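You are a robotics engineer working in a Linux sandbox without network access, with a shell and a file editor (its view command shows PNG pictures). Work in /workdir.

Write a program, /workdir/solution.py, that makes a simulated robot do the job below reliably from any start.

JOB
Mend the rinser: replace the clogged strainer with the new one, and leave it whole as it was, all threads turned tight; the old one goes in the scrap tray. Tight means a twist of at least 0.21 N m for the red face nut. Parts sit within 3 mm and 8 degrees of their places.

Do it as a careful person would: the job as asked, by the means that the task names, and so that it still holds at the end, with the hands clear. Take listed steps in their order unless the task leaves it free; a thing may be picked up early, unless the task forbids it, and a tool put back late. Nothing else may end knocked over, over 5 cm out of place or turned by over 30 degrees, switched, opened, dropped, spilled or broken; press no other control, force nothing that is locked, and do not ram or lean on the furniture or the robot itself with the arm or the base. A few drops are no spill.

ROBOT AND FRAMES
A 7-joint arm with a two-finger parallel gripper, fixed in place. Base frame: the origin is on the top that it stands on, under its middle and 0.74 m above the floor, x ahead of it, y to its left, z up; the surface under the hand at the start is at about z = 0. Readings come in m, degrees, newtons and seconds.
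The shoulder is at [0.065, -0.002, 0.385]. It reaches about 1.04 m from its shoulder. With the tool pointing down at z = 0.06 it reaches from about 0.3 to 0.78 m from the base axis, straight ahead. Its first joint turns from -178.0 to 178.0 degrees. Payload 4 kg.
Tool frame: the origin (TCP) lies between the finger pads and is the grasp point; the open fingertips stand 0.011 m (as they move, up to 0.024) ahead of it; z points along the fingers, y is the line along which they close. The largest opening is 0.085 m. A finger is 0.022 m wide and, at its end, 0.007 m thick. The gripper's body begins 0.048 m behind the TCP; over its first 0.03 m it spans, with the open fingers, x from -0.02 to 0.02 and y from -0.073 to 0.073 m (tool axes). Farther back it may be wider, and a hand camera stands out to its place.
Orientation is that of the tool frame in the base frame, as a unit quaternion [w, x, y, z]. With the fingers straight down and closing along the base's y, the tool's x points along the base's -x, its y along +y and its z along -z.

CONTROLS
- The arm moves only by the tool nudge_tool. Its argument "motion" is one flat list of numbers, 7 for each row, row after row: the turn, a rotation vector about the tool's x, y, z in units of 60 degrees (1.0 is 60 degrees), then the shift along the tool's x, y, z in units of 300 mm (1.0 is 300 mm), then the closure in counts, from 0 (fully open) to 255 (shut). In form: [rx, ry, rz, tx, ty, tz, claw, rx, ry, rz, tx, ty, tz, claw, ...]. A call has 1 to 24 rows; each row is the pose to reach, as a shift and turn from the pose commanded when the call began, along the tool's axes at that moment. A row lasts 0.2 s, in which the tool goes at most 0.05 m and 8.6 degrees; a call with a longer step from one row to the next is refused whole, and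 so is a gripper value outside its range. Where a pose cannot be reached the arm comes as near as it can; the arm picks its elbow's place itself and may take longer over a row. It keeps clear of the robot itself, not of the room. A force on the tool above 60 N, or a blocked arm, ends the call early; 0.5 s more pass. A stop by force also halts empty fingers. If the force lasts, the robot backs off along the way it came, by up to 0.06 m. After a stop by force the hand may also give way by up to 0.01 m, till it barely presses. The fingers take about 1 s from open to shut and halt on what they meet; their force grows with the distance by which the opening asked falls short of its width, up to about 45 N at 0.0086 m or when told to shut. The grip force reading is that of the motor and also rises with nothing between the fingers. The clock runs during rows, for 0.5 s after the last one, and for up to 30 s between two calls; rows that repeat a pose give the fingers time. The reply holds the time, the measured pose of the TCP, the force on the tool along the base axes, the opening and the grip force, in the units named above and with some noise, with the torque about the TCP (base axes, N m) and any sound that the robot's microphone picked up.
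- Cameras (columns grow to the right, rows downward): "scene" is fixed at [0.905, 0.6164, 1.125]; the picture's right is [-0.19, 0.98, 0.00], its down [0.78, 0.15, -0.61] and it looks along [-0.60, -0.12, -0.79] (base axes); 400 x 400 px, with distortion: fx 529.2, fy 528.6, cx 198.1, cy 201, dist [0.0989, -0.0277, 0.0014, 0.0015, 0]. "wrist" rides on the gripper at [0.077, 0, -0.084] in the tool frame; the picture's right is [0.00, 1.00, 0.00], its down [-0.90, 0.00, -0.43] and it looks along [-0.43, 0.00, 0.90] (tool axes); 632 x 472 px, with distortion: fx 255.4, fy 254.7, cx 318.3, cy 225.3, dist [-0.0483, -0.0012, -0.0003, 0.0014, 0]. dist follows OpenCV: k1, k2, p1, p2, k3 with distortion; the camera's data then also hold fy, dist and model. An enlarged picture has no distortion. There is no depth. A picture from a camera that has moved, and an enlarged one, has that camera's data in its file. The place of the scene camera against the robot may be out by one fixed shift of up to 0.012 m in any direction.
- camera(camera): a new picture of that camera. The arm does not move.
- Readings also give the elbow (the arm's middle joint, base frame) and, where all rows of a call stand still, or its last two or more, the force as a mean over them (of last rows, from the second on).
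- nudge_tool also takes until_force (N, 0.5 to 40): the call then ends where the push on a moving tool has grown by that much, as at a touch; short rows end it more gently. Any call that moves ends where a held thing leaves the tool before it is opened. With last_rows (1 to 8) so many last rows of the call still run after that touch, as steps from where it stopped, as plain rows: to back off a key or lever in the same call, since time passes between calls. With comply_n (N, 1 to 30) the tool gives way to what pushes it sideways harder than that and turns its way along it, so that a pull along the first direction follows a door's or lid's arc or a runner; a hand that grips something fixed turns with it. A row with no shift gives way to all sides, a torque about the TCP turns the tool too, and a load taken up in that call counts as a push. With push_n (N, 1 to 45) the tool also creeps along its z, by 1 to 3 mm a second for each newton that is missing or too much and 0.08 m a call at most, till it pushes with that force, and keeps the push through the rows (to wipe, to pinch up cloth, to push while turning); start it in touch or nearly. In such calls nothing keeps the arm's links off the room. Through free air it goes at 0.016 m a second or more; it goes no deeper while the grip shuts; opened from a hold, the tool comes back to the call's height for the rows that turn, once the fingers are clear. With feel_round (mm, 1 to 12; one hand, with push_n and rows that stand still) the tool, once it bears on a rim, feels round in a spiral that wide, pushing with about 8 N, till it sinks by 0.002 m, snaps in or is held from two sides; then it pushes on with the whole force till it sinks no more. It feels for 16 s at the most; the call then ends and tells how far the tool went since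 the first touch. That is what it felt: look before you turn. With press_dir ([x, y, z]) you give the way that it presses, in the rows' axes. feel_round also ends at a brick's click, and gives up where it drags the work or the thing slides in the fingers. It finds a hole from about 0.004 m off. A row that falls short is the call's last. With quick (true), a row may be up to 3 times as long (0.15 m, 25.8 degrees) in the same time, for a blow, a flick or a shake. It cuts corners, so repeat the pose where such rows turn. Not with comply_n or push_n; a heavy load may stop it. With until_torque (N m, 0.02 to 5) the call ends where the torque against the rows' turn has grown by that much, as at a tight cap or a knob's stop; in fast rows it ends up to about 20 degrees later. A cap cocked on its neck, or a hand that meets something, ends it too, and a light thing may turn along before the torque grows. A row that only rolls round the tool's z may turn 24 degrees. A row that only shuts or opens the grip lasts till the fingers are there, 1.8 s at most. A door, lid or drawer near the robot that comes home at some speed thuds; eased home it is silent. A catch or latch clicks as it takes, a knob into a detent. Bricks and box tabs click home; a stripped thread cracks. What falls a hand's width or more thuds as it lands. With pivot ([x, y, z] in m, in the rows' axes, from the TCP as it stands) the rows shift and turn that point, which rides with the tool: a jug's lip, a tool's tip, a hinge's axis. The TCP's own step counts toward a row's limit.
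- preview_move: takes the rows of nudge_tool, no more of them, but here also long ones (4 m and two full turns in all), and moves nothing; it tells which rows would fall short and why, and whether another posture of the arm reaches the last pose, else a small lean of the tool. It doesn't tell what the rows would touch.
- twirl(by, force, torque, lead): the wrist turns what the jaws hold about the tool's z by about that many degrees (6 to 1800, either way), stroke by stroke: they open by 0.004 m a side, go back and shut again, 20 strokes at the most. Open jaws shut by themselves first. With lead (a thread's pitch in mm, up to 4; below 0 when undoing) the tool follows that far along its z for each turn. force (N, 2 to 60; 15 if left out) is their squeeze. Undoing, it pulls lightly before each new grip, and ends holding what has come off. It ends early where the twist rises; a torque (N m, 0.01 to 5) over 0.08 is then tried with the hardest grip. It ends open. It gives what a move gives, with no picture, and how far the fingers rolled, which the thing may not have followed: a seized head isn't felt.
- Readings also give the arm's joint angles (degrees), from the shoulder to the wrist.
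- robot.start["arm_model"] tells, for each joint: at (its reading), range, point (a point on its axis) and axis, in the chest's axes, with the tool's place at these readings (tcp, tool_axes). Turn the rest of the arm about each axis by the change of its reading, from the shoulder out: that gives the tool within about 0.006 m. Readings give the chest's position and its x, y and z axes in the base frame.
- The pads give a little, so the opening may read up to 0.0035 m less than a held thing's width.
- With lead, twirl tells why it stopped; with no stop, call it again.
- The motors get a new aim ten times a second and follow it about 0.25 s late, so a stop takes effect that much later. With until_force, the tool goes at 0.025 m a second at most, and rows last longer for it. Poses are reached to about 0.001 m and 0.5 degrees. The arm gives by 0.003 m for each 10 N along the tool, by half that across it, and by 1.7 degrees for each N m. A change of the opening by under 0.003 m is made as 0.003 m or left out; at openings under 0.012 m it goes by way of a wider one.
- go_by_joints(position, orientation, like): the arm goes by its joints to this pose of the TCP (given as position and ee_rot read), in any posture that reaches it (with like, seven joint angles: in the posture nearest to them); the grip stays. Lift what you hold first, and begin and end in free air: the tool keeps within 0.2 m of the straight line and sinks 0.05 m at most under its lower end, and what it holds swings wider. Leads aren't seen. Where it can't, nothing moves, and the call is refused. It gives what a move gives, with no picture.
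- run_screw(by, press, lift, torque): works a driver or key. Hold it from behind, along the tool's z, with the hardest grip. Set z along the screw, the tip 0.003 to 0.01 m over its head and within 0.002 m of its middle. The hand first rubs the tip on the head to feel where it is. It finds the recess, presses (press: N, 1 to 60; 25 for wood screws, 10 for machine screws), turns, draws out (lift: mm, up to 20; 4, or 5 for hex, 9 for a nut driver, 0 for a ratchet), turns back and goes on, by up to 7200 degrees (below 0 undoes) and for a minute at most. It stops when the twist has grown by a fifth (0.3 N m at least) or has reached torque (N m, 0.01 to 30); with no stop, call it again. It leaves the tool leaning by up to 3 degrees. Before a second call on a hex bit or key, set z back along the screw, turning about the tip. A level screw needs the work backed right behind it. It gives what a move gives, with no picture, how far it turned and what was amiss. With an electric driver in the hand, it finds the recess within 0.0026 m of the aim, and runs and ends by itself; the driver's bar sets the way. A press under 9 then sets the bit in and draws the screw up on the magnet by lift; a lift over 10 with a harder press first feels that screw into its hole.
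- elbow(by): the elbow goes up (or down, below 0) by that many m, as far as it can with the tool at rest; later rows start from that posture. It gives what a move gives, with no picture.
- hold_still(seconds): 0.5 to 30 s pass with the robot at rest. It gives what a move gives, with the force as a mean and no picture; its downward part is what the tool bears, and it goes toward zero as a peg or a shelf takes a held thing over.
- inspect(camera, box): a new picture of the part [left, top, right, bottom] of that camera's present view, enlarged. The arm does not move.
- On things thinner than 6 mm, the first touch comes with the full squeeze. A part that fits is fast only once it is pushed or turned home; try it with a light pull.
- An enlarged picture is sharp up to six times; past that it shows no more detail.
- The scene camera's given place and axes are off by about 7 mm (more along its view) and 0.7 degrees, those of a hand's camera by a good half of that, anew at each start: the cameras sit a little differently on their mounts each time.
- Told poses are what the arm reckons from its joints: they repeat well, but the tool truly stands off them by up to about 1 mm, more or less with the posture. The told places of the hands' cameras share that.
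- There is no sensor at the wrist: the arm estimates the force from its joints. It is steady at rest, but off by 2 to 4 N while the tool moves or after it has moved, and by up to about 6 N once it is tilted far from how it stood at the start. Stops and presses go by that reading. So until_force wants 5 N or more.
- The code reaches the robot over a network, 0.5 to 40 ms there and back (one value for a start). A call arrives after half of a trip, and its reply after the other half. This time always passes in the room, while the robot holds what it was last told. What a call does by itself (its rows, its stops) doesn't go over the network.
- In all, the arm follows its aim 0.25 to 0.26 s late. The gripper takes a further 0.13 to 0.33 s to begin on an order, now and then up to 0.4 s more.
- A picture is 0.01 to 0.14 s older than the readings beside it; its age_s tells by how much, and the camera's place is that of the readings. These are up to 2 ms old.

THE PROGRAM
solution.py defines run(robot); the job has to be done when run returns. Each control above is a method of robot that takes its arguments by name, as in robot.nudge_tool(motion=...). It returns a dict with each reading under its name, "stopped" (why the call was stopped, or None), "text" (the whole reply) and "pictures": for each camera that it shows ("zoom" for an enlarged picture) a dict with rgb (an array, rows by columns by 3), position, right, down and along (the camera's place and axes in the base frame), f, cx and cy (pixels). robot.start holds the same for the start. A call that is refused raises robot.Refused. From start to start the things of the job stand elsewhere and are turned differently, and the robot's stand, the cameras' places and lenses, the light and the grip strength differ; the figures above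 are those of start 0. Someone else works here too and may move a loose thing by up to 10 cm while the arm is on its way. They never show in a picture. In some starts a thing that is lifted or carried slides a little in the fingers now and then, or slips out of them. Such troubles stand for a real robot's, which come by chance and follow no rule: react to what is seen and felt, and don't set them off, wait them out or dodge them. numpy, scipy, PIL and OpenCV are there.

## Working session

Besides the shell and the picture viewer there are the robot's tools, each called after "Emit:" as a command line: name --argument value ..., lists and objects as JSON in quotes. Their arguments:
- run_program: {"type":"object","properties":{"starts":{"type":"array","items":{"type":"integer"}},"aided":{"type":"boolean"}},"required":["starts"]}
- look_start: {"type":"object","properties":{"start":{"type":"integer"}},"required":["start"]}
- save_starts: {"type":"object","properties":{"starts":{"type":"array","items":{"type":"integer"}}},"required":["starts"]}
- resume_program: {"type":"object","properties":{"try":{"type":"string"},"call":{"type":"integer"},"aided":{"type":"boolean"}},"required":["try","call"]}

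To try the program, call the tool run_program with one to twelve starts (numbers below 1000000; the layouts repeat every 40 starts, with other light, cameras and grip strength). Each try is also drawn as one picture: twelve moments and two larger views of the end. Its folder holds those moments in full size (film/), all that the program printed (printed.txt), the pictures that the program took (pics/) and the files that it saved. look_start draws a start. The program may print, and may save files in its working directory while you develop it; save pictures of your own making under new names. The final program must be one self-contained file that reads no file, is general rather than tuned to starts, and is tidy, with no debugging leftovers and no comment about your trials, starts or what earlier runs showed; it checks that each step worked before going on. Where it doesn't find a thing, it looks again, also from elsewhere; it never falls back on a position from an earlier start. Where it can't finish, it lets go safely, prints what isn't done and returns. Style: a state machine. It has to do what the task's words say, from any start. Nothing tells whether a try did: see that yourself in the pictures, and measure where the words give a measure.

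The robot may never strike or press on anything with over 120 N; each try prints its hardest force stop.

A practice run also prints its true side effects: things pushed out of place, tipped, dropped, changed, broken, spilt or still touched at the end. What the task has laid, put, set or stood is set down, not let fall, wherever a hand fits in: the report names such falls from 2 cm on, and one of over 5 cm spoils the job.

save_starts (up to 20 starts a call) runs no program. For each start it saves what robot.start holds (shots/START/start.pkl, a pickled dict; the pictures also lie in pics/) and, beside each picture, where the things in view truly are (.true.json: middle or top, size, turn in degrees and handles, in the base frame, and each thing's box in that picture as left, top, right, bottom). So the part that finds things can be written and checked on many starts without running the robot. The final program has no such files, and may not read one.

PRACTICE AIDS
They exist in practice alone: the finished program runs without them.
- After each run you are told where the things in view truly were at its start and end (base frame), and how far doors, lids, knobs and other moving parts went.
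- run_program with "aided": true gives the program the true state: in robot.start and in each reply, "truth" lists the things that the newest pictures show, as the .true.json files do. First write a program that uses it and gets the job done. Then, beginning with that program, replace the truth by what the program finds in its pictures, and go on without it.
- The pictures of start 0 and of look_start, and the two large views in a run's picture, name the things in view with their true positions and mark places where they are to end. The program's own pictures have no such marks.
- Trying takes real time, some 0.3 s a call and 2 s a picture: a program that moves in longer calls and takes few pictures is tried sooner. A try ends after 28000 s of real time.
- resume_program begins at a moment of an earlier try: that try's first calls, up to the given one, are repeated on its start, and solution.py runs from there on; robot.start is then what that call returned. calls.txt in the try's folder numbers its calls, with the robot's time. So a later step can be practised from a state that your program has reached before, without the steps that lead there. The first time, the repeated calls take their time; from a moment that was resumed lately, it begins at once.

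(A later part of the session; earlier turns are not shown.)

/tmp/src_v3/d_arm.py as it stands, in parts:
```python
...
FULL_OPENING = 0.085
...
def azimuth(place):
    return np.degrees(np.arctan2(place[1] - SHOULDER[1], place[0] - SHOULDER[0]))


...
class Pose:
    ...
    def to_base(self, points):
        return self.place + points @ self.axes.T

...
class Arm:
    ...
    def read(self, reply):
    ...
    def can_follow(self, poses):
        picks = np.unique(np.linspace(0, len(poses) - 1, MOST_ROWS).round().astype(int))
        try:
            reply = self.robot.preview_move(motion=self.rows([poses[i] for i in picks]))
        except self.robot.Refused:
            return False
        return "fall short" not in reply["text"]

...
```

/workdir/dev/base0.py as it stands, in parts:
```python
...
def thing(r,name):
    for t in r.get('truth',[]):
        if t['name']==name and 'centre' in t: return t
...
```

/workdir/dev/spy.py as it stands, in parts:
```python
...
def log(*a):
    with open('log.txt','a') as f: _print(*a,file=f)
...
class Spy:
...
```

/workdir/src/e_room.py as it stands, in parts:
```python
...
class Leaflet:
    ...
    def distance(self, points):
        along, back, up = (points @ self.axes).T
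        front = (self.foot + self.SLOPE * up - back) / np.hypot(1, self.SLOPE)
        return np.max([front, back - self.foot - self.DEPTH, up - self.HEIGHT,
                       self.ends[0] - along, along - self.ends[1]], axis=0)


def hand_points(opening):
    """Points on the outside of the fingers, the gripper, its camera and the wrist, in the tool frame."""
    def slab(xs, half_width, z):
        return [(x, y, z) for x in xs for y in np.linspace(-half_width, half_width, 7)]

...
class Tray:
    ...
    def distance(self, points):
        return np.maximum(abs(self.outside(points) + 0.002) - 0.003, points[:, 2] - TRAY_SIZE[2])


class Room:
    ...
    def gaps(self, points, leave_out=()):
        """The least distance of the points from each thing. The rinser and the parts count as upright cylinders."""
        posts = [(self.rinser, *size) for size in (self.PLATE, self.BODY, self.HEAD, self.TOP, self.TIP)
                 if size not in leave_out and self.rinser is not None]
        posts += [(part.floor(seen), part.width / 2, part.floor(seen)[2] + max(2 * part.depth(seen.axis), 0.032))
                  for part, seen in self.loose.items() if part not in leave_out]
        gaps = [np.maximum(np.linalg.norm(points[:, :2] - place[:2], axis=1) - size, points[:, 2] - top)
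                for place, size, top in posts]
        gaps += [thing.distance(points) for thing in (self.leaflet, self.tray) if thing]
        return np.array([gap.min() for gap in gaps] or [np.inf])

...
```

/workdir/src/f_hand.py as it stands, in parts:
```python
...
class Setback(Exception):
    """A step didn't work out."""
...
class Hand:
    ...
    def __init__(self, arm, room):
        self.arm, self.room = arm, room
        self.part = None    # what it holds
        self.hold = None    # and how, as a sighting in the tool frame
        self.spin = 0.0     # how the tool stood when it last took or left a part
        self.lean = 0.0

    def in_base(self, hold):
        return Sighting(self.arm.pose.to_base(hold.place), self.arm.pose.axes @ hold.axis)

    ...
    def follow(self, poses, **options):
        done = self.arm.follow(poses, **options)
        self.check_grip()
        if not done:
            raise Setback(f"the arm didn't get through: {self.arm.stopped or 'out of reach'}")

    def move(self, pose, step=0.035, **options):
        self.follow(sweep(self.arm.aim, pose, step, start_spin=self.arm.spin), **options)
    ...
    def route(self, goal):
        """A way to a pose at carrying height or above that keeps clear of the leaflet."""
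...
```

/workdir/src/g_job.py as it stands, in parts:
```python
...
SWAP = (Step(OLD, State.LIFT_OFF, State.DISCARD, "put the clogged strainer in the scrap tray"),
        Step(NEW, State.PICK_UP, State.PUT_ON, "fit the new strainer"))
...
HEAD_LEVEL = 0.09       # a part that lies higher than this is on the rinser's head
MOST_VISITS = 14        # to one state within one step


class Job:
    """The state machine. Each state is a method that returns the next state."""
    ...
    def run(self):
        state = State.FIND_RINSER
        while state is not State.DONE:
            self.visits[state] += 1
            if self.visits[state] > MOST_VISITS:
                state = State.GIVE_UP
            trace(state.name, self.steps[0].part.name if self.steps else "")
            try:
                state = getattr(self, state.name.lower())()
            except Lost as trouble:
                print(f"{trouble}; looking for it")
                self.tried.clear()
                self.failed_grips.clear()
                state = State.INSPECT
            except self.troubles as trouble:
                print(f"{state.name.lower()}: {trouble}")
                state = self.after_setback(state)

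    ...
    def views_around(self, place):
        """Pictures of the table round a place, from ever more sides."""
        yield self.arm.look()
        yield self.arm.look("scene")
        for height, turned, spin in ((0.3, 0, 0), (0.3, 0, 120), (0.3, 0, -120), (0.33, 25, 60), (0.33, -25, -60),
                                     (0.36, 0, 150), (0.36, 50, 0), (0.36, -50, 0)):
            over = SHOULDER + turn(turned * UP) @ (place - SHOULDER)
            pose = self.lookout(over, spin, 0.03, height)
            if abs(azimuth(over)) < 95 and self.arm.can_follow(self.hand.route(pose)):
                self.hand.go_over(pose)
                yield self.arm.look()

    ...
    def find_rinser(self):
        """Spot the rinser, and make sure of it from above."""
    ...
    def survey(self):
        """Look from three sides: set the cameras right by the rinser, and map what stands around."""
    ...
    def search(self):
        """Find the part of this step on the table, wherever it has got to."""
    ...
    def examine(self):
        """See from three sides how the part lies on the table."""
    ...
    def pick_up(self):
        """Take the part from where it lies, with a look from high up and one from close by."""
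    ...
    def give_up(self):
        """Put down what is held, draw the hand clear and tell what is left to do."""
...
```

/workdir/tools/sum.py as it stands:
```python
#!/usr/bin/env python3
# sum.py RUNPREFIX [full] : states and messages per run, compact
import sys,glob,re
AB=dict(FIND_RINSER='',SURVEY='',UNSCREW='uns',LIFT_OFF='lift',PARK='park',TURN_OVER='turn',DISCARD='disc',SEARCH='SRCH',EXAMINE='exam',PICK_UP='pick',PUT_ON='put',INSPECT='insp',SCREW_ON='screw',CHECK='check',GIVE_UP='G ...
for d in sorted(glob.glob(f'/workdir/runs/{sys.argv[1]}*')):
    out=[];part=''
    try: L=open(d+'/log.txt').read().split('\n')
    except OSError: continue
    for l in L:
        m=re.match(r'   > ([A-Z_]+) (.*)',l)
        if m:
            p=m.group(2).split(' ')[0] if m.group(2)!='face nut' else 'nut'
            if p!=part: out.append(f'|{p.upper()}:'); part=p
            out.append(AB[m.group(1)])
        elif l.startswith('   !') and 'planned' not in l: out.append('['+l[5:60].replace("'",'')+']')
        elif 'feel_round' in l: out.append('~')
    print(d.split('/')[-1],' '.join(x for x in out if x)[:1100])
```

Emit:
run_program --starts '[0,2,6,9,10,13,15,16,18,32]' --aided true

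```text
start 0: the program ran to its end; ended at 451 s after 282 calls; force stops 0; side effects: none; picture: runs/033_start0/film.png
truly, at the start (base frame, m): new strainer middle [0.27, 0.727, 0.007], turned 36.0 degrees; blue bumper ring middle [0.254, 0.594, 0.116], turned 45.0 degrees; white spray face middle [0.254, 0.594, 0.129], turned 45.0 degrees; red face nut middle [0.254, 0.594, 0.144], turned 45.0 degrees; scrap tray top [0.064, 0.389, 0.004], turned 45.0 degrees; scrap tray middle [0.064, 0.389, 0.013], turned 45.0 degrees
truly, at the end (base frame, m): blue bumper ring middle [0.255, 0.594, 0.115], turned 43.0 degrees; white spray face middle [0.254, 0.594, 0.129], turned 48.0 degrees; red face nut middle [0.254, 0.594, 0.144], turned -13.0 degrees; clogged strainer middle [0.064, 0.388, 0.011], turned 78.0 degrees; scrap tray top [0.064, 0.389, 0.004], turned 45.0 degrees; scrap tray middle [0.064, 0.389, 0.013], turned 45.0 degrees; leaflet middle [0.06, 0.714, 0.133], turned 47.0 degrees; brass thumb nut middle [-0.194, 0.167, 0.009], turned 45.0 degrees; brass thumb nut middle [-0.244, 0.209, 0.009], turned 45.0 degrees
the bumper ring slipped out; looking for it
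the rinser is mended

start 2: the program ran to its end; ended at 589 s after 449 calls; force stops 0; side effects: none; picture: runs/033_start2/film.png
truly, at the start (base frame, m): new strainer middle [0.007, -0.457, 0.007], turned -23.0 degrees; blue bumper ring middle [0.113, -0.523, 0.116], turned 135.0 degrees; white spray face middle [0.113, -0.523, 0.129], turned 135.0 degrees; red face nut middle [0.113, -0.523, 0.144], turned 135.0 degrees; scrap tray top [0.318, -0.714, 0.004], turned 135.0 degrees
truly, at the end (base frame, m): blue bumper ring middle [0.196, -0.422, 0.011], turned -108.0 degrees; white spray face middle [0.196, -0.422, 0.025], turned -108.0 degrees; red face nut middle [0.1, -0.394, 0.009], turned 36.0 degrees; clogged strainer middle [0.319, -0.715, 0.011], turned 121.0 degrees; scrap tray top [0.319, -0.715, 0.004], turned 135.0 degrees
the new strainer slipped out; looking for it
not done: fit the new strainer; fit the bumper ring; fit the spray face; screw the face nut on tight

start 6: the program ran to its end; ended at 606 s after 396 calls; force stops 0; side effects: none; picture: runs/033_start6/film.png
truly, at the start (base frame, m): new strainer middle [0.703, 0.231, 0.007], turned 1.0 degrees; blue bumper ring middle [0.55, 0.34, 0.116], turned 0.0 degrees; white spray face middle [0.55, 0.34, 0.129], turned 0.0 degrees; red face nut middle [0.55, 0.34, 0.144], turned 0.0 degrees; scrap tray top [0.27, 0.33, 0.004], turned 0.0 degrees; scrap tray middle [0.27, 0.33, 0.013], turned 0.0 degrees
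truly, at the end (base frame, m): blue bumper ring middle [0.55, 0.34, 0.115], turned 68.0 degrees; white spray face middle [0.551, 0.34, 0.129], turned -174.0 degrees; red face nut middle [0.55, 0.34, 0.144], turned -65.0 degrees; clogged strainer middle [0.27, 0.328, 0.011], turned 7.0 degrees; scrap tray top [0.27, 0.33, 0.004], turned 0.0 degrees; scrap tray middle [0.27, 0.33, 0.013], turned 0.0 degrees; leaflet middle [0.424, 0.539, 0.133], turned -3.0 degrees; brass thumb nut middle [-0.063, 0.29, 0.009], turned 0.0 degrees; brass thumb nut middle [-0.069, 0.355, 0.009], turned 0.0 degrees; brass thumb nut middle [-0.075, 0.42, 0.009], turned 0.0 degrees
the bumper ring slipped out; looking for it
the rinser is mended

start 9: the program ran to its end; ended at 565 s after 369 calls; force stops 0; side effects: none; picture: runs/033_start9/film.png
truly, at the start (base frame, m): new strainer middle [0.55, 0.159, 0.007], turned 59.0 degrees; blue bumper ring middle [0.523, 0.042, 0.116], turned -135.0 degrees; white spray face middle [0.523, 0.042, 0.129], turned -135.0 degrees; red face nut middle [0.523, 0.042, 0.144], turned -135.0 degrees; scrap tray top [0.714, 0.247, 0.004], turned -135.0 degrees; leaflet middle [0.605, -0.144, 0.133], turned -146.0 degrees
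truly, at the end (base frame, m): blue bumper ring middle [0.523, 0.042, 0.115], turned 180.0 degrees; white spray face middle [0.523, 0.042, 0.129], turned 179.0 degrees; red face nut middle [0.523, 0.042, 0.144], turned -44.0 degrees; clogged strainer middle [0.712, 0.249, 0.011], turned -143.0 degrees; scrap tray top [0.714, 0.247, 0.004], turned -135.0 degrees; scrap tray middle [0.714, 0.247, 0.013], turned -135.0 degrees; leaflet middle [0.605, -0.144, 0.133], turned -146.0 degrees
the face nut slipped out; looking for it
the rinser is mended

start 10: the program ran to its end; ended at 792 s after 536 calls; force stops 0; side effects: none; picture: runs/033_start10/film.png
truly, at the start (base frame, m): new strainer middle [0.726, 0.12, 0.007], turned -17.0 degrees; blue bumper ring middle [0.6, 0.34, 0.116], turned 0.0 degrees; white spray face middle [0.6, 0.34, 0.129], turned 0.0 degrees; red face nut middle [0.6, 0.34, 0.144], turned 0.0 degrees; scrap tray top [0.32, 0.33, 0.004], turned 0.0 degrees
truly, at the end (base frame, m): blue bumper ring middle [0.601, 0.34, 0.115], turned -62.0 degrees; white spray face middle [0.6, 0.34, 0.129], turned 65.0 degrees; red face nut middle [0.6, 0.34, 0.144], turned -109.0 degrees; clogged strainer middle [0.319, 0.327, 0.011], turned 19.0 degrees; scrap tray top [0.32, 0.33, 0.004], turned 0.0 degrees; scrap tray middle [0.32, 0.33, 0.013], turned 0.0 degrees; leaflet middle [0.567, 0.5, 0.133], turned 2.0 degrees; brass thumb nut middle [-0.013, 0.29, 0.009], turned 0.0 degrees; brass thumb nut middle [-0.019, 0.355, 0.009], turned 0.0 degrees; brass thumb nut middle [-0.025, 0.42, 0.009], turned 0.0 degrees
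the bumper ring slipped out; looking for it
the rinser is mended

start 13: the program ran to its end; ended at 523 s after 342 calls; force stops 0; side effects: none; picture: runs/033_start13/film.png
truly, at the start (base frame, m): new strainer middle [0.785, 0.317, 0.007], turned 72.0 degrees; blue bumper ring middle [0.55, 0.29, 0.116], turned 0.0 degrees; white spray face middle [0.55, 0.29, 0.129], turned 0.0 degrees; red face nut middle [0.55, 0.29, 0.144], turned 0.0 degrees; scrap tray top [0.27, 0.28, 0.004], turned 0.0 degrees; scrap tray middle [0.27, 0.28, 0.013], turned 0.0 degrees; leaflet middle [0.542, 0.478, 0.133], turned -2.0 degrees
truly, at the end (base frame, m): blue bumper ring middle [0.551, 0.288, 0.115], turned -6.0 degrees; white spray face middle [0.55, 0.29, 0.129], turned -3.0 degrees; red face nut middle [0.55, 0.29, 0.144], turned -63.0 degrees; clogged strainer middle [0.27, 0.279, 0.011], turned -116.0 degrees; scrap tray top [0.27, 0.28, 0.004], turned 0.0 degrees; scrap tray middle [0.27, 0.28, 0.013], turned 0.0 degrees; leaflet middle [0.542, 0.478, 0.133], turned -2.0 degrees; brass thumb nut middle [-0.063, 0.24, 0.009], turned 0.0 degrees; brass thumb nut middle [-0.069, 0.305, 0.009], turned 0.0 degrees
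the clogged strainer slipped out; looking for it
the bumper ring slipped out; looking for it
the rinser is mended

start 15: the program ran to its end; ended at 506 s after 332 calls; force stops 0; side effects: none; picture: runs/033_start15/film.png
truly, at the start (base frame, m): new strainer middle [0.211, 0.715, 0.007], turned -155.0 degrees; blue bumper ring middle [0.184, 0.594, 0.116], turned 45.0 degrees; white spray face middle [0.184, 0.594, 0.129], turned 45.0 degrees; red face nut middle [0.184, 0.594, 0.144], turned 45.0 degrees; scrap tray top [-0.007, 0.389, 0.004], turned 45.0 degrees
truly, at the end (base frame, m): blue bumper ring middle [0.184, 0.595, 0.115], turned 45.0 degrees; white spray face middle [0.184, 0.594, 0.129], turned -160.0 degrees; red face nut middle [0.184, 0.594, 0.144], turned -21.0 degrees; clogged strainer middle [-0.008, 0.387, 0.011], turned 66.0 degrees; scrap tray top [-0.007, 0.389, 0.004], turned 45.0 degrees; scrap tray middle [-0.007, 0.389, 0.013], turned 45.0 degrees; brass thumb nut middle [-0.214, 0.125, 0.009], turned 45.0 degrees; brass thumb nut middle [-0.264, 0.167, 0.009], turned 45.0 degrees; leaflet middle [0.04, 0.749, 0.133], turned 48.0 degrees; brass thumb nut middle [-0.315, 0.209, 0.009], turned 45.0 degrees
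the bumper ring slipped out; looking for it
the rinser is mended

start 16: the program ran to its end; ended at 549 s after 355 calls; force stops 0; side effects: none; picture: runs/033_start16/film.png
truly, at the start (base frame, m): new strainer middle [0.441, 0.229, 0.007], turned 46.0 degrees; blue bumper ring middle [0.5, 0.29, 0.116], turned 0.0 degrees; white spray face middle [0.5, 0.29, 0.129], turned 0.0 degrees; red face nut middle [0.5, 0.29, 0.144], turned 0.0 degrees; scrap tray top [0.22, 0.28, 0.004], turned 0.0 degrees
truly, at the end (base frame, m): blue bumper ring middle [0.5, 0.29, 0.115], turned 29.0 degrees; white spray face middle [0.5, 0.29, 0.129], turned 29.0 degrees; red face nut middle [0.5, 0.29, 0.144], turned 20.0 degrees; clogged strainer middle [0.22, 0.279, 0.011], turned 42.0 degrees; scrap tray top [0.22, 0.28, 0.004], turned 0.0 degrees; scrap tray middle [0.22, 0.28, 0.013], turned 0.0 degrees; leaflet middle [0.594, 0.501, 0.133], turned -8.0 degrees; brass thumb nut middle [-0.119, 0.305, 0.009], turned 0.0 degrees; brass thumb nut middle [-0.113, 0.24, 0.009], turned 0.0 degrees
the face nut slipped out; looking for it
the rinser is mended

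start 18: the program ran to its end; ended at 932 s after 675 calls; force stops 14, the hardest at 62 N; side effects: none; picture: runs/033_start18/film.png
truly, at the start (base frame, m): new strainer middle [0.844, 0.284, 0.007], turned 73.0 degrees; blue bumper ring middle [0.65, 0.29, 0.116], turned 0.0 degrees; white spray face middle [0.65, 0.29, 0.129], turned 0.0 degrees; red face nut middle [0.65, 0.29, 0.144], turned 0.0 degrees; scrap tray top [0.37, 0.28, 0.004], turned 0.0 degrees; scrap tray middle [0.37, 0.28, 0.013], turned 0.0 degrees
truly, at the end (base frame, m): new strainer middle [0.65, 0.29, 0.112], turned 46.0 degrees; blue bumper ring middle [0.651, 0.29, 0.116], turned 151.0 degrees; white spray face middle [0.641, 0.287, 0.146], turned 120.0 degrees; red face nut middle [0.534, 0.233, 0.009], turned -100.0 degrees; clogged strainer middle [0.37, 0.278, 0.011], turned 31.0 degrees; scrap tray top [0.37, 0.28, 0.004], turned 0.0 degrees; scrap tray middle [0.37, 0.28, 0.013], turned 0.0 degrees
mmanded pose is now the measured one
search: the arm didn't get through: stopped in row 17: the force on the tool passed its limit at 60 N (the readings are from after the stop); the commanded pose is now the measured one
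search: the arm didn't get through: stopped in row 17: the force on the tool passed its limit at 60 N (the readings are from after the stop); the commanded pose is now the measured one
search: the arm didn't get through: stopped in row 17: the force on the tool passed its limit at 60 N (the readings are from after the stop); the commanded pose is now the measured one
search: the arm didn't get through: stopped in row 17: the force on the tool passed its limit at 61 N (the readings are from after the stop); the commanded pose is now the measured one
search: the arm didn't get through: stopped in row 17: the force on the tool passed its limit at 60 N (the readings are from after the stop); the commanded pose is now the measured one
search: the arm didn't get through: stopped in row 17: the force on the tool passed its limit at 60 N (the readings are from after the stop); the commanded pose is now the measured one
search: the arm didn't get through: stopped in row 17: the force on the tool passed its limit at 61 N (the readings are from after the stop); the commanded pose is now the measured one
search: the arm didn't get through: stopped in row 17: the force on the tool passed its limit at 61 N (the readings are from after the stop); the commanded pose is now the measured one
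search: the arm didn't get through: stopped in row 17: the force on the tool passed its limit at 60 N (the readings are from after the stop); the commanded pose is now the measured one
search: the arm didn't get through: stopped in row 17: the force on the tool passed its limit at 61 N (the readings are from after the stop); the commanded pose is now the measured one
search: the arm didn't get through: stopped in row 17: the force on the tool passed its limit at 62 N (the readings are from after the stop); the commanded pose is now the measured one
search: the arm didn't get through: stopped in row 17: the force on the tool passed its limit at 62 N (the readings are from after the stop); the commanded pose is now the measured one
search: the arm didn't get through: stopped in row 17: the force on the tool passed its limit at 61 N (the readings are from after the stop); the commanded pose is now the measured one
not done: fit the spray face; screw the face nut on tight

start 32: the program ran to its end; ended at 455 s after 296 calls; force stops 0; side effects: none; picture: runs/033_start32/film.png
truly, at the start (base frame, m): new strainer middle [0.617, 0.205, 0.007], turned -176.0 degrees; blue bumper ring middle [0.55, 0.34, 0.116], turned 0.0 degrees; white spray face middle [0.55, 0.34, 0.129], turned 0.0 degrees; red face nut middle [0.55, 0.34, 0.144], turned 0.0 degrees; scrap tray top [0.27, 0.33, 0.004], turned 0.0 degrees; scrap tray middle [0.27, 0.33, 0.013], turned 0.0 degrees; leaflet middle [0.635, 0.542, 0.133], turned -8.0 degrees
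truly, at the end (base frame, m): blue bumper ring middle [0.551, 0.34, 0.115], turned 2.0 degrees; white spray face middle [0.55, 0.339, 0.129], turned 5.0 degrees; red face nut middle [0.55, 0.34, 0.144], turned -67.0 degrees; clogged strainer middle [0.269, 0.328, 0.011], turned 23.0 degrees; scrap tray top [0.27, 0.33, 0.004], turned 0.0 degrees; scrap tray middle [0.27, 0.33, 0.013], turned 0.0 degrees; brass thumb nut middle [-0.063, 0.29, 0.009], turned 0.0 degrees; brass thumb nut middle [-0.069, 0.355, 0.009], turned 0.0 degrees; brass thumb nut middle [-0.075, 0.42, 0.009], turned 0.0 degrees
the bumper ring slipped out; looking for it
the rinser is mended
```

```bash
cd /workdir && python3 tools/sum.py 033 | cut -c1-600; echo; grep -n "STOP\|   [>!]" runs/033_start18/log.txt | sed -n '/DROP/,$p' | head -40 | cut -c1-260
```

```text
033_start0 |NUT: uns park turn |BUMPER: lift park turn |CLOGGED: lift disc |NEW: pick put insp |BUMPER: pick put [DROP (bumper, PUT_ON, 1)] [the bumper ring slipped out; looking for it] insp |SPRAY: insp |NUT: pick [MOVED [85. 34.]] SRCH exam pick put screw |: check [the rinser is mended]
033_start10 |NUT: uns park turn |BUMPER: lift park turn |CLOGGED: lift disc |NEW: pick SRCH exam pick put insp |BUMPER: pick [MOVED [-69.  22.]] SRCH exam pick put [DROP (bumper, PUT_ON, 0)] [the bumper ring slipped out; looking for it] insp SRCH exam pick park turn turn turn pick put insp |SPRAY: insp SRCH exam pick SRCH exam pick SRCH exam pick park turn pick put insp |NUT: pick SRCH exam pick put screw |: check [the rinser is mended]
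033_start13 |NUT: uns park turn |BUMPER: lift park turn |CLOGGED: lift disc [the clogged strainer slipped out; looking for it] insp SRCH exam pick [MOVED [ 1. 50.]] SRCH exam pick disc |NEW: pick put insp |BUMPER: pick put [DROP (bumper, PUT_ON, 1)] [the bumper ring slipped out; looking for it] insp |SPRAY: insp |NUT: pick [MOVED [70.  7.]] SRCH exam pick put screw |: check [the rinser is mended]
033_start15 |NUT: uns park turn |BUMPER: lift park turn |CLOGGED: lift disc |NEW: pick put insp |BUMPER: pick put [DROP (bumper, PUT_ON, 1)] [the bumper ring slipped out; looking for it] insp |SPRAY: insp SRCH exam pick put insp |NUT: pick [MOVED [59. -0.]] SRCH exam pick put screw |: check [the rinser is mended]
033_start16 |NUT: uns park turn |BUMPER: lift park turn |CLOGGED: lift disc [MOVED [ 76. -41.]] disc |NEW: pick put insp |BUMPER: pick [MOVED [  3. -43.]] SRCH exam pick put insp |SPRAY: insp |NUT: pick put [DROP (face, PUT_ON, 0)] [the face nut slipped out; looking for it] insp SRCH exam pick park turn turn turn pick put screw |: check [the rinser is mended]
033_start18 |NUT: uns park turn |BUMPER: lift park turn |CLOGGED: lift disc |NEW: pick put insp |BUMPER: pick [MOVED [29. 28.]] SRCH exam pick put [DROP (bumper, PUT_ON, 1)] [the bumper ring slipped out; looking for it] insp |SPRAY: insp SRCH [search: the arm didnt get through: stopped in row 17: ] SRCH [search: the arm didnt get through: stopped in row 17: ] SRCH [search: the arm didnt get through: stopped in row 17: ] SRCH [search: the arm didnt get through: stopped in row 17: ] SRCH [search: the arm didnt get through: stopped in row 17: ] SRCH [search: the arm didnt get through: stopped in 
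033_start2 |NUT: uns park turn |BUMPER: lift park turn |CLOGGED: lift disc |NEW: pick [MOVED [-40.  20.]] SRCH exam pick put [DROP (new, PUT_ON, 0)] [the new strainer slipped out; looking for it] insp SRCH exam SRCH insp SRCH exam SRCH insp SRCH exam SRCH insp SRCH exam SRCH insp SRCH exam SRCH insp SRCH exam SRCH insp SRCH exam GIVEUP [not done: fit the new strainer; fit the bumper ring; fi]
033_start32 |NUT: uns park turn |BUMPER: lift park turn |CLOGGED: lift disc [MOVED [-32.  10.]] disc |NEW: pick [MOVED [-30.  -6.]] SRCH exam pick put insp |BUMPER: pick put [DROP (bumper, PUT_ON, 1)] [the bumper ring slipped out; looking for it] insp |SPRAY: insp |NUT: pick put screw |: check [the rinser is mended]
033_start6 |NUT: uns park turn |BUMPER: lift park turn |CLOGGED: lift disc [MOVED [-35.   0.]] disc |NEW: pick put insp |BUMPER: pick [MOVED [ 33. -34.]] SRCH exam pick put [DROP (bumper, PUT_ON, 0)] [the bumper ring slipped out; looking for it] insp SRCH exam pick park turn pick put insp |SPRAY: insp SRCH exam pick put insp |NUT: pick put screw |: check [the rinser is mended]
033_start9 |NUT: uns park turn |BUMPER: lift park turn |CLOGGED: lift disc |NEW: pick [MOVED [-21.  88.]] SRCH exam pick put insp |BUMPER: pick [MOVED [82. 34.]] SRCH exam pick put insp |SPRAY: insp |NUT: pick put [DROP (face, PUT_ON, 0)] [the face nut slipped out; looking for it] insp SRCH exam pick park turn turn turn pick put screw |: check [the rinser is mended]

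227:   ! DROP ('bumper', 'PUT_ON', 1)
234:   > hold <[-1.5 -0.7 19.1] [-0.1 -0. ]v q0.06>
235:   > hold <[-0.7 -0.6 30. ] [-0.1 -0. ]v q0.00>
237:   ! the bumper ring slipped out; looking for it
238:   > INSPECT bumper ring
241:   > seat bumper ring <[ 0.9  0.6 -0.7] [-0.  0.] q0.83>
242:   > INSPECT spray face
245:   > seat spray face <[0. 0. 0.] [0. 0.] q0.00>
246:   > on head <[653.3 291.  143. ] [ 29.8 -28.7] q0.11>
247:   > SEARCH spray face
281:#233 nudge19  t=337.6 [0.2861 0.5584 0.3668] sp=8 ln=[3.5 4.3] F=[1.4, 0.0, 2.6] Tz=0.03 op=0.0853 gf=0 j3=-25 j7=2 STOP in row 17: the force on the tool passed its limit at 60 N (the readings are from a 
282:   ! search: the arm didn't get through: stopped in row 17: the force on the tool passed its limit at 60 N (the readings are from after the stop); the commanded pose is now the measured one
283:   > SEARCH spray face
317:#267 nudge19  t=383.3 [0.2837 0.5567 0.3436] sp=10 ln=[3.3 3.4] F=[0.4, -2.5, 1.6] Tz=0.12 op=0.0853 gf=0 j3=-23 j7=4 STOP in row 17: the force on the tool passed its limit at 60 N (the readings are from a 
318:   ! search: the arm didn't get through: stopped in row 17: the force on the tool passed its limit at 60 N (the readings are from after the stop); the commanded pose is now the measured one
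319:   > SEARCH spray face
353:#301 nudge19  t=429.2 [0.2763 0.5571 0.3408] sp=9 ln=[2.8 2.5] F=[-1.3, 0.2, 0.7] Tz=0.02 op=0.0853 gf=0 j3=-19 j7=3 STOP in row 17: the force on the tool passed its limit at 60 N (the readings are from a 
354:   ! search: the arm didn't get through: stopped in row 17: the force on the tool passed its limit at 60 N (the readings are from after the stop); the commanded pose is now the measured one
355:   > SEARCH spray face
389:#335 nudge19  t=475.4 [0.2994 0.5571 0.3377] sp=15 ln=[2.9 2.2] F=[-0.5, -1.0, 3.2] Tz=0.1 op=0.0853 gf=0 j3=-17 j7=10 STOP in row 17: the force on the tool passed its limit at 60 N (the readings are from a 
390:   ! search: the arm didn't get through: stopped in row 17: the force on the tool passed its limit at 60 N (the readings are from after the stop); the commanded pose is now the measured one
391:   > SEARCH spray face
425:#369 nudge19  t=521.0 [0.2949 0.5578 0.3379] sp=13 ln=[3.1 2.5] F=[1.2, 1.5, 2.6] Tz=0.09 op=0.0853 gf=0 j3=-14 j7=10 STOP in row 17: the force on the tool passed its limit at 61 N (the readings are from a 
426:   ! search: the arm didn't get through: stopped in row 17: the force on the tool passed its limit at 61 N (the readings are from after the stop); the commanded pose is now the measured one
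427:   > SEARCH spray face
461:#403 nudge19  t=566.7 [0.2961 0.557  0.3392] sp=14 ln=[3.3 1.6] F=[1.8, 0.8, 3.2] Tz=0.14 op=0.0853 gf=0 j3=-13 j7=11 STOP in row 17: the force on the tool passed its limit at 60 N (the readings are from a 
462:   ! search: the arm didn't get through: stopped in row 17: the force on the tool passed its limit at 60 N (the readings are from after the stop); the commanded pose is now the measured one
463:   > SEARCH spray face
497:#437 nudge19  t=612.2 [0.301  0.557  0.3393] sp=15 ln=[3.8 3. ] F=[0.4, 0.6, -0.9] Tz=0.18 op=0.0853 gf=0 j3=-14 j7=12 STOP in row 17: the force on the tool passed its limit at 60 N (the readings are from a 
498:   ! search: the arm didn't get through: stopped in row 17: the force on the tool passed its limit at 60 N (the readings are from after the stop); the commanded pose is now the measured one
499:   > SEARCH spray face
533:#471 nudge19  t=657.8 [0.2916 0.5567 0.3305] sp=13 ln=[2.8 2.1] F=[-0.5, -0.4, 0.5] Tz=0.09 op=0.0853 gf=0 j3=-11 j7=11 STOP in row 17: the force on the tool passed its limit at 61 N (the readings are from a 
534:   ! search: the arm didn't get through: stopped in row 17: the force on the tool passed its limit at 61 N (the readings are from after the stop); the commanded pose is now the measured one
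535:   > SEARCH spray face
569:#505 nudge19  t=703.5 [0.2999 0.5561 0.3355] sp=15 ln=[2.9 1.3] F=[0.4, -0.7, 0.2] Tz=0.13 op=0.0853 gf=0 j3=-10 j7=13 STOP in row 17: the force on the tool passed its limit at 61 N (the readings are from a 
570:   ! search: the arm didn't get through: stopped in row 17: the force on the tool passed its limit at 61 N (the readings are from after the stop); the commanded pose is now the measured one
571:   > SEARCH spray face
605:#539 nudge19  t=749.2 [0.3053 0.5564 0.3402] sp=16 ln=[2.6 1.7] F=[-0.5, -1.5, 1.5] Tz=0.05 op=0.0853 gf=0 j3=-10 j7=14 STOP in row 17: the force on the tool passed its limit at 60 N (the readings are from a 
606:   ! search: the arm didn't get through: stopped in row 17: the force on the tool passed its limit at 60 N (the readings are from after the stop); the commanded pose is now the measured one
607:   > SEARCH spray face
```

View /workdir/runs/033_start18/film.png

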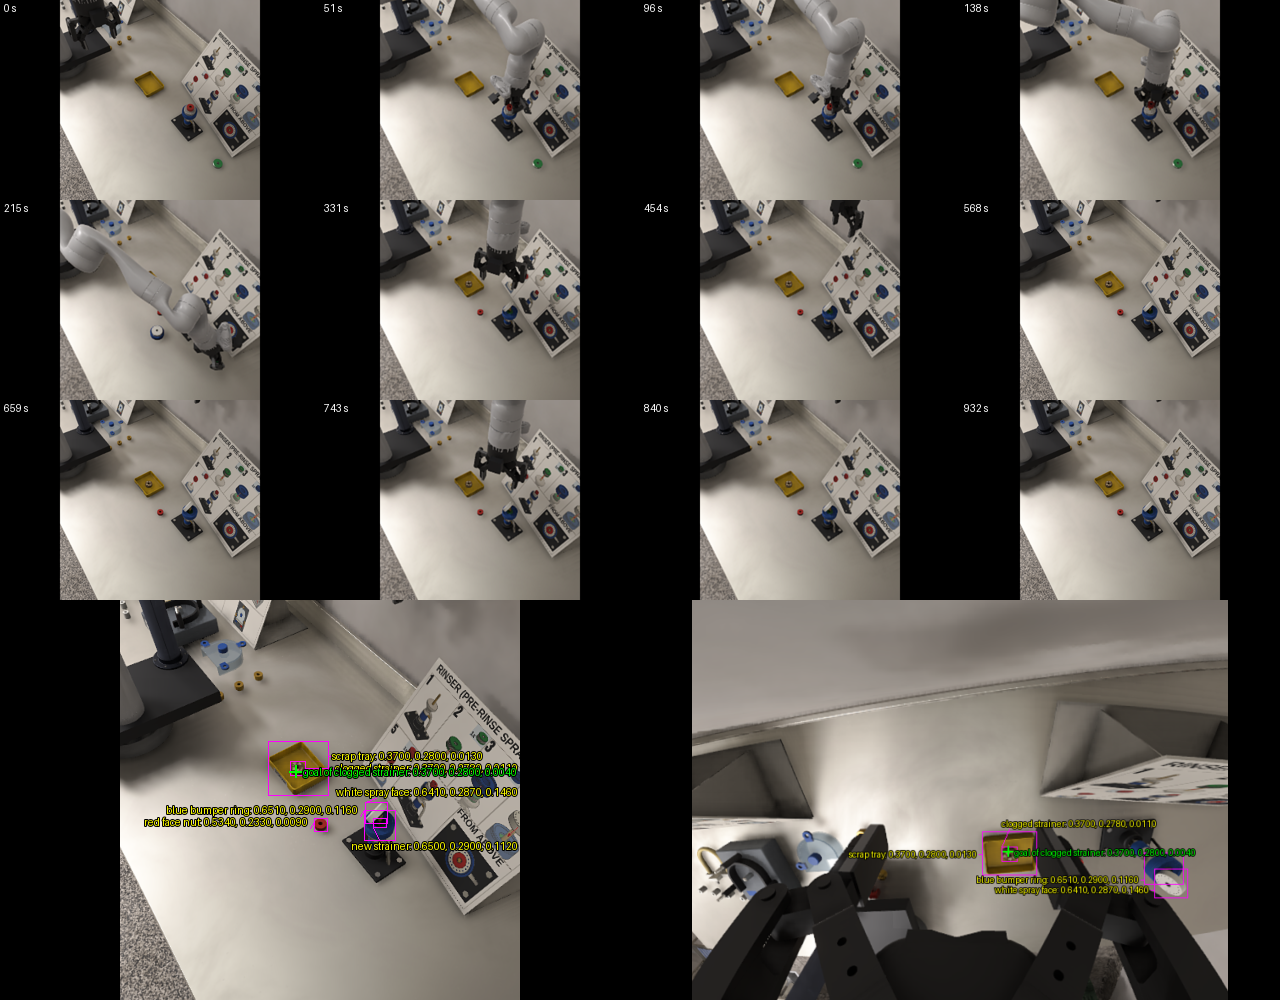

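```bash
cd /workdir && sed -n '/DROP/,$p' runs/033_start2/log.txt | grep -v preview | head -60 | cut -c1-210
```

```text
   ! DROP ('new', 'PUT_ON', 0)
#157 nudge1  t=249.3 [ 0.1093 -0.4765  0.1872] sp=-0 ln=[-0.3  0.4] F=[-2.7, -0.7, 0.6] Tz=0.06 op=0.0341 gf=37 j3=1 j7=0  
#158 nudge1  t=251.5 [ 0.1093 -0.4765  0.1869] sp=-0 ln=[-0.2  0.3] F=[-2.7, -0.5, 0.6] Tz=0.06 op=0.0852 gf=0 j3=1 j7=0  ['heard: thud, thud']
#159 hold_ {'seconds': 1} t=253.0 [ 0.1093 -0.4765  0.1869] sp=-0 ln=[-0.2  0.3] F=[-2.8, -0.6, 0.6] Tz=0.07 op=0.0852 gf=0 j3=1 j7=0  ['heard: thud']
#160 nudge1  t=253.8 [ 0.1098 -0.4761  0.2073] sp=-0 ln=[-0.   0.2] F=[-1.4, -1.5, 0.5] Tz=-0.07 op=0.0852 gf=0 j3=1 j7=0  
#161 nudge1  t=255.7 [ 0.1097 -0.4761  0.2069] sp=-0 ln=[0.1 0.2] F=[-1.7, -1.0, 0.5] Tz=-0.04 op=0.0 gf=30 j3=1 j7=0  
#162 pic32 inspect wrist new[1.844,0.171,-0.724]/90 bum[0.196,-0.422,0.011]/0 spr[0.196,-0.422,0.025]/0 fac[0.1,-0.394,0.009]/0 clo[0.319,-0.715,0.011]/0
   > hold <[-0.1  0.  25.7] [-0.2  0. ]v q0.00>
   > hold <[-0.1 -0.  32.7] [-0.2  0. ]v q0.00>
#163 hold_ {'seconds': 0.5} t=256.9 [ 0.1097 -0.4761  0.2069] sp=-0 ln=[0.1 0.2] F=[-1.8, -1.1, 0.5] Tz=-0.04 op=0.0 gf=30 j3=1 j7=0  
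   ! the new strainer slipped out; looking for it
   > INSPECT new strainer
#164 nudge1  t=258.8 [ 0.1097 -0.4761  0.2068] sp=-0 ln=[0.1 0.2] F=[-1.8, -1.1, 0.5] Tz=-0.05 op=0.0852 gf=0 j3=1 j7=0  
#166 nudge5  t=260.4 [ 0.1137 -0.5232  0.1991] sp=0 ln=[0.1 0.2] F=[-1.8, -1.4, 0.9] Tz=0.07 op=0.0852 gf=0 j3=1 j7=1  
#167 pic33 inspect wrist new[1.844,0.171,-0.724]/90 bum[0.196,-0.422,0.011]/0 spr[0.196,-0.422,0.025]/0 fac[0.1,-0.394,0.009]/0 clo[0.319,-0.715,0.011]/0
   > seat new strainer <[0. 0. 0.] [0. 0.] q0.00>
   > on head <[ 113.5 -522.8  130. ] [0. 0.] q0.00>
   > SEARCH new strainer
#168 nudge1  t=261.5 [ 0.1137 -0.5231  0.1994] sp=0 ln=[0.1 0.2] F=[-1.8, -1.5, 1.0] Tz=0.06 op=0.0852 gf=0 j3=1 j7=1  
#169 pic34 camera wrist new[1.844,0.171,-0.724]/90 bum[0.196,-0.422,0.011]/0 spr[0.196,-0.422,0.025]/0 fac[0.1,-0.394,0.009]/0 clo[0.319,-0.715,0.011]/0
   > EXAMINE new strainer
#171 nudge19  t=266.0 [ 0.5016 -0.2027  0.1989] sp=-110 ln=[-0.1  0.2] F=[-2.5, -1.4, -0.8] Tz=0.07 op=0.0852 gf=0 j3=16 j7=-99  
#172 pic35 camera wrist new[1.844,0.171,-0.724]/90 bum[0.196,-0.422,0.011]/0 spr[0.196,-0.422,0.025]/0 fac[0.1,-0.394,0.009]/0
#174 nudge17  t=270.1 [ 0.5019 -0.2029  0.1996] sp=-0 ln=[0.1 0.4] F=[-0.5, -0.9, 0.6] Tz=-0.06 op=0.0852 gf=0 j3=-15 j7=-10  
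#175 pic36 camera wrist new[1.844,0.171,-0.724]/90 bum[0.196,-0.422,0.011]/0 spr[0.196,-0.422,0.025]/0 fac[0.1,-0.394,0.009]/0
#177 nudge17  t=274.1 [ 0.502  -0.2032  0.2   ] sp=110 ln=[ 0. -0.] F=[-3.5, -0.9, 0.8] Tz=-0.06 op=0.0852 gf=0 j3=-44 j7=80  
#178 pic37 camera wrist new[1.844,0.171,-0.724]/90 bum[0.196,-0.422,0.011]/0 spr[0.196,-0.422,0.025]/0 fac[0.1,-0.394,0.009]/0 clo[0.319,-0.715,0.011]/0
   > SEARCH new strainer
#179 nudge1  t=274.9 [ 0.502  -0.2032  0.2   ] sp=110 ln=[ 0. -0.] F=[-3.5, -0.9, 0.8] Tz=-0.06 op=0.0852 gf=0 j3=-44 j7=80  
#180 pic38 camera wrist new[1.844,0.171,-0.724]/90 bum[0.196,-0.422,0.011]/0 spr[0.196,-0.422,0.025]/0 fac[0.1,-0.394,0.009]/0 clo[0.319,-0.715,0.011]/0
#181 pic39 camera scene bum[0.196,-0.422,0.011]/0 spr[0.196,-0.422,0.025]/0 fac[0.1,-0.394,0.009]/0 clo[0.319,-0.715,0.011]/0
#184 nudge24  t=280.5 [ 0.1109 -0.4933  0.301 ] sp=0 ln=[ 0. -0.] F=[-0.9, -0.3, 0.6] Tz=-0.01 op=0.0852 gf=0 j3=-3 j7=-1  
#185 nudge1  t=281.2 [ 0.1111 -0.4931  0.3008] sp=0 ln=[0.2 0. ] F=[-1.0, -0.3, 0.6] Tz=-0.02 op=0.0852 gf=0 j3=-3 j7=-1  
#186 pic40 camera wrist new[1.844,0.171,-0.724]/90 bum[0.196,-0.422,0.011]/0 spr[0.196,-0.422,0.025]/0 fac[0.1,-0.394,0.009]/0 clo[0.319,-0.715,0.011]/0
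#189 nudge18  t=285.6 [ 0.1104 -0.4931  0.3005] sp=120 ln=[0.1 0.1] F=[-0.9, -1.9, 0.1] Tz=0.04 op=0.0852 gf=0 j3=-33 j7=104  
#190 pic41 camera wrist bum[0.196,-0.422,0.011]/0 spr[0.196,-0.422,0.025]/0 fac[0.1,-0.394,0.009]/0 clo[0.319,-0.715,0.011]/0
#193 nudge24  t=291.1 [ 0.1104 -0.4933  0.3011] sp=-64 ln=[ 0. -0.] F=[-0.7, -1.1, -0.6] Tz=0.09 op=0.0852 gf=0 j3=13 j7=-58  
#194 nudge9  t=293.4 [ 0.1107 -0.4931  0.3002] sp=-120 ln=[-0.2  0.2] F=[-2.7, -1.1, 0.6] Tz=0.0 op=0.0852 gf=0 j3=26 j7=-107  
#195 pic42 camera wrist bum[0.196,-0.422,0.011]/0 spr[0.196,-0.422,0.025]/0 fac[0.1,-0.394,0.009]/0 clo[0.319,-0.715,0.011]/0
#198 nudge24  t=299.0 [ 0.2919 -0.4374  0.326 ] sp=39 ln=[0.1 0.4] F=[-2.7, -2.0, -0.2] Tz=-0.01 op=0.0852 gf=0 j3=-18 j7=31  
#199 nudge5  t=300.5 [ 0.3145 -0.4257  0.3295] sp=60 ln=[-0.1 -0. ] F=[-1.4, -2.5, 0.9] Tz=0.04 op=0.0852 gf=0 j3=-24 j7=49  
#200 pic43 camera wrist bum[0.196,-0.422,0.011]/0 spr[0.196,-0.422,0.025]/0 fac[0.1,-0.394,0.009]/0 clo[0.319,-0.715,0.011]/0
#203 nudge12  t=303.6 [ 0.1102 -0.4922  0.3602] sp=150 ln=[-0.2  0. ] F=[-1.4, -1.7, -0.2] Tz=0.04 op=0.0852 gf=0 j3=-41 j7=132  
#204 pic44 camera wrist bum[0.196,-0.422,0.011]/0 spr[0.196,-0.422,0.025]/0 fac[0.1,-0.394,0.009]/0 clo[0.319,-0.715,0.011]/0
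#207 nudge16  t=307.6 [ 0.4699 -0.2778  0.3591] sp=0 ln=[-0.   0.3] F=[-1.2, -1.4, 0.7] Tz=0.08 op=0.0852 gf=0 j3=-19 j7=-8  
#208 pic45 camera wrist bum[0.196,-0.422,0.011]/0 spr[0.196,-0.422,0.025]/0 fac[0.1,-0.394,0.009]/0 clo[0.319,-0.715,0.011]/0
   > INSPECT new strainer
#209 nudge1  t=308.4 [ 0.4698 -0.2779  0.3591] sp=0 ln=[-0.   0.3] F=[-1.3, -1.4, 0.6] Tz=0.08 op=0.0852 gf=0 j3=-19 j7=-8  
#211 nudge17  t=312.4 [ 0.1126 -0.5233  0.2012] sp=0 ln=[0.2 0.2] F=[-1.5, -1.4, -0.5] Tz=0.13 op=0.0852 gf=0 j3=-3 j7=-2  
#212 pic46 inspect wrist bum[0.196,-0.422,0.011]/0 spr[0.196,-0.422,0.025]/0 fac[0.1,-0.394,0.009]/0 clo[0.319,-0.715,0.011]/0
   > seat new strainer <[0. 0. 0.] [0. 0.] q0.00>
   > on head <[ 113.5 -522.8  130. ] [0. 0.] q0.00>
   > SEARCH new strainer
#213 nudge1  t=313.5 [ 0.1128 -0.5234  0.2015] sp=0 ln=[0.1 0.2] F=[-1.4, -1.4, -0.6] Tz=0.1 op=0.0852 gf=0 j3=-3 j7=-2  
#214 pic47 camera wrist new[1.844,0.171,-0.724]/90 bum[0.196,-0.422,0.011]/0 spr[0.196,-0.422,0.025]/0 fac[0.1,-0.394,0.009]/0 clo[0.319,-0.715,0.011]/0
   > EXAMINE new strainer
#216 nudge24  t=319.0 [ 0.5073 -0.1928  0.1989] sp=110 ln=[0.  0.3] F=[-1.6, -1.0, 0.5] Tz=0.07 op=0.0852 gf=0 j3=-46 j7=79  
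#217 nudge1  t=319.8 [ 0.5074 -0.193   0.1991] sp=110 ln=[0.  0.3] F=[-1.5, -0.9, 0.5] Tz=0.05 op=0.0852 gf=0 j3=-46 j7=78  
#218 pic48 camera wrist bum[0.196,-0.422,0.011]/0 spr[0.196,-0.422,0.025]/0 fac[0.1,-0.394,0.009]/0 clo[0.319,-0.715,0.011]/0
#220 nudge17  t=323.8 [ 0.5077 -0.1938  0.1997] sp=-0 ln=[0.1 0.3] F=[-3.7, -0.9, 1.5] Tz=0.1 op=0.0852 gf=0 j3=-16 j7=-12  
```

View /workdir/runs/033_start2/film.png

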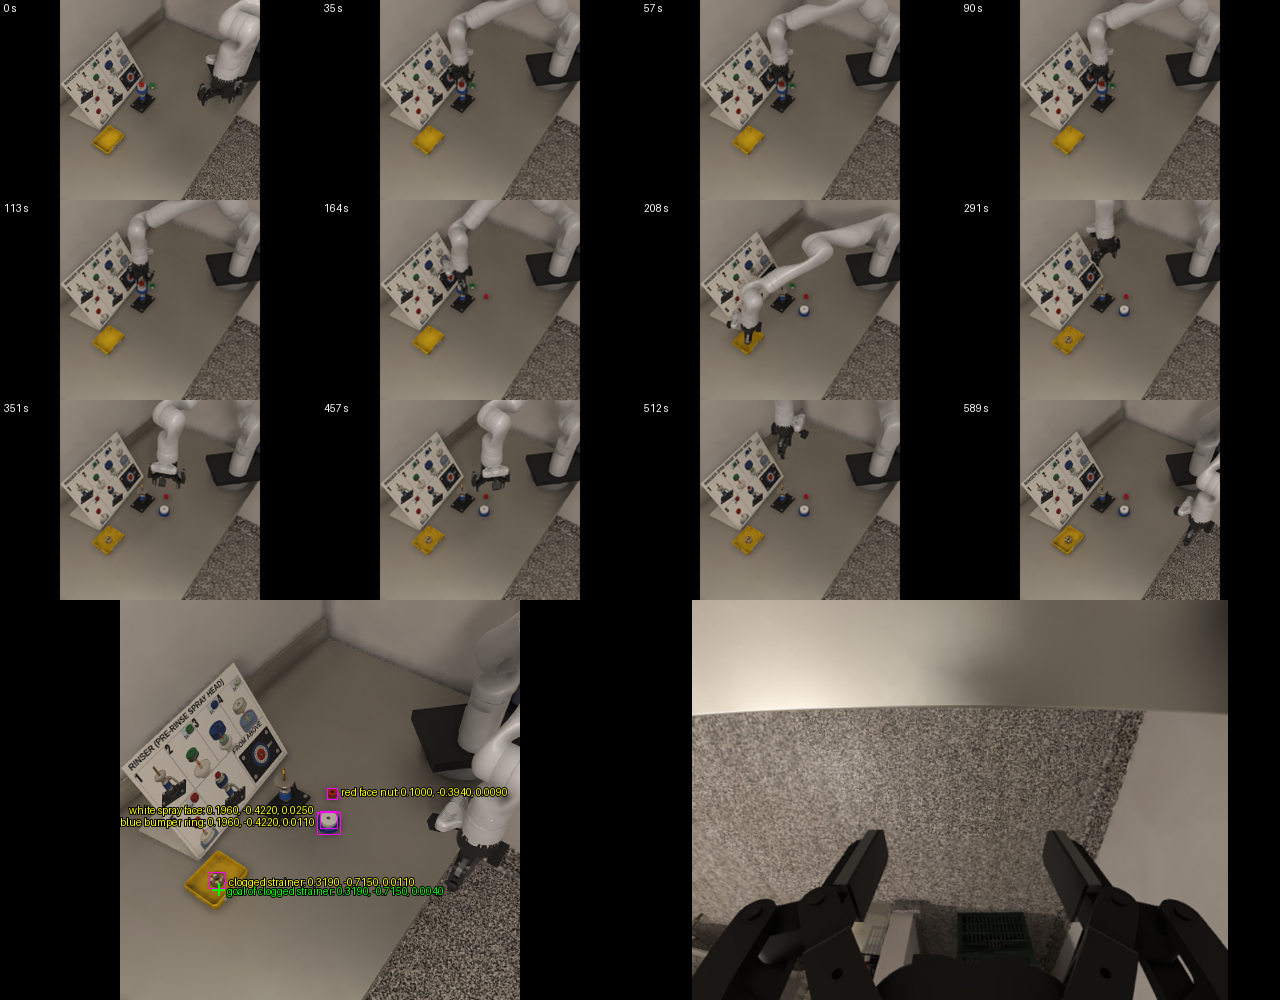

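```bash
cd /workdir && python3 - <<'EOF'
def sub(path, old, new):
    s=open(path).read(); assert s.count(old)==1, (path, old, s.count(old)); open(path,'w').write(s.replace(old,new))
e='src/e_room.py'
sub(e,'''                       self.ends[0] - along, along - self.ends[1]], axis=0)
''','''                       self.ends[0] - along, along - self.ends[1]], axis=0)

    def from_wall(self, points):
        """How far points surely are from a wall that stands behind the board, a little askew at most."""
        along, back, _ = (points @ self.axes).T
        return self.foot + self.DEPTH - back - 0.2 * abs(along - np.clip(along, *self.ends))
''')
sub(e,'''        gaps += [thing.distance(points) for thing in (self.leaflet, self.tray) if thing]
''','''        if self.leaflet:
            gaps += [self.leaflet.distance(points), self.leaflet.from_wall(points)]
        if self.tray:
            gaps.append(self.tray.distance(points))
''')
f='src/f_hand.py'
sub(f,'''        self.lean = 0.0

''','''        self.lean = 0.0
        self.knocks = 0     # how often it has run into something

''')
sub(f,'''        if not done:
            raise Setback(f"the arm didn't get through: {self.arm.stopped or 'out of reach'}")
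''','''        if not done:
            self.knocks += bool(self.arm.stopped)
            raise Setback("the arm ran into something" if self.arm.stopped else "the arm fell short")
''')
g='src/g_job.py'
sub(g,'''            if self.visits[state] > MOST_VISITS:
''','''            if self.visits[state] > MOST_VISITS or self.hand.knocks > MOST_KNOCKS:
''')
sub(g,'''MOST_VISITS = 14        # to one state within one step
''','''MOST_VISITS = 14        # to one state within one step
MOST_KNOCKS = 1
''')
sub(g,'''            if abs(azimuth(over)) < 95 and self.arm.can_follow(self.hand.route(pose)):
''','''            clear = self.room.gaps(pose.to_base(hand_points(FULL_OPENING))).min() > 0.03
            if clear and abs(azimuth(over)) < 95 and self.arm.can_follow(self.hand.route(pose)):
''')
EOF
cat > dev/faults3.py <<'EOF'

# ---- fault injection: blind first views, and a full search with the wall (no part is "found")
def run(robot):
    f=Spy(robot); job=Job(f)
    global spot_rinser
    real=spot_rinser; n=[0]
    def spot_rinser(view):
        n[0]+=1
        return None if n[0]<=4 else real(view)
    s=job.find_rinser(); log('   ! found',s,job.room.rinser)
    spot_rinser=real
    s=job.survey()
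    L=job.room.leaflet; log('   ! leaflet',L.foot-job.room.rinser@L.axes[:,1],np.array(L.ends)-job.room.rinser@L.axes[:,0])
    k=0
    for v in job.views_around(job.room.rinser): k+=1
    log('   ! views',k,'knocks',job.hand.knocks)
    job.room.loose.clear(); job.steps=[SWAP[1]]
    job.search(); job.examine(); job.pick_up(); job.give_up()
EOF
./build.sh dev/faults3.py
```

```text
(no output)
```

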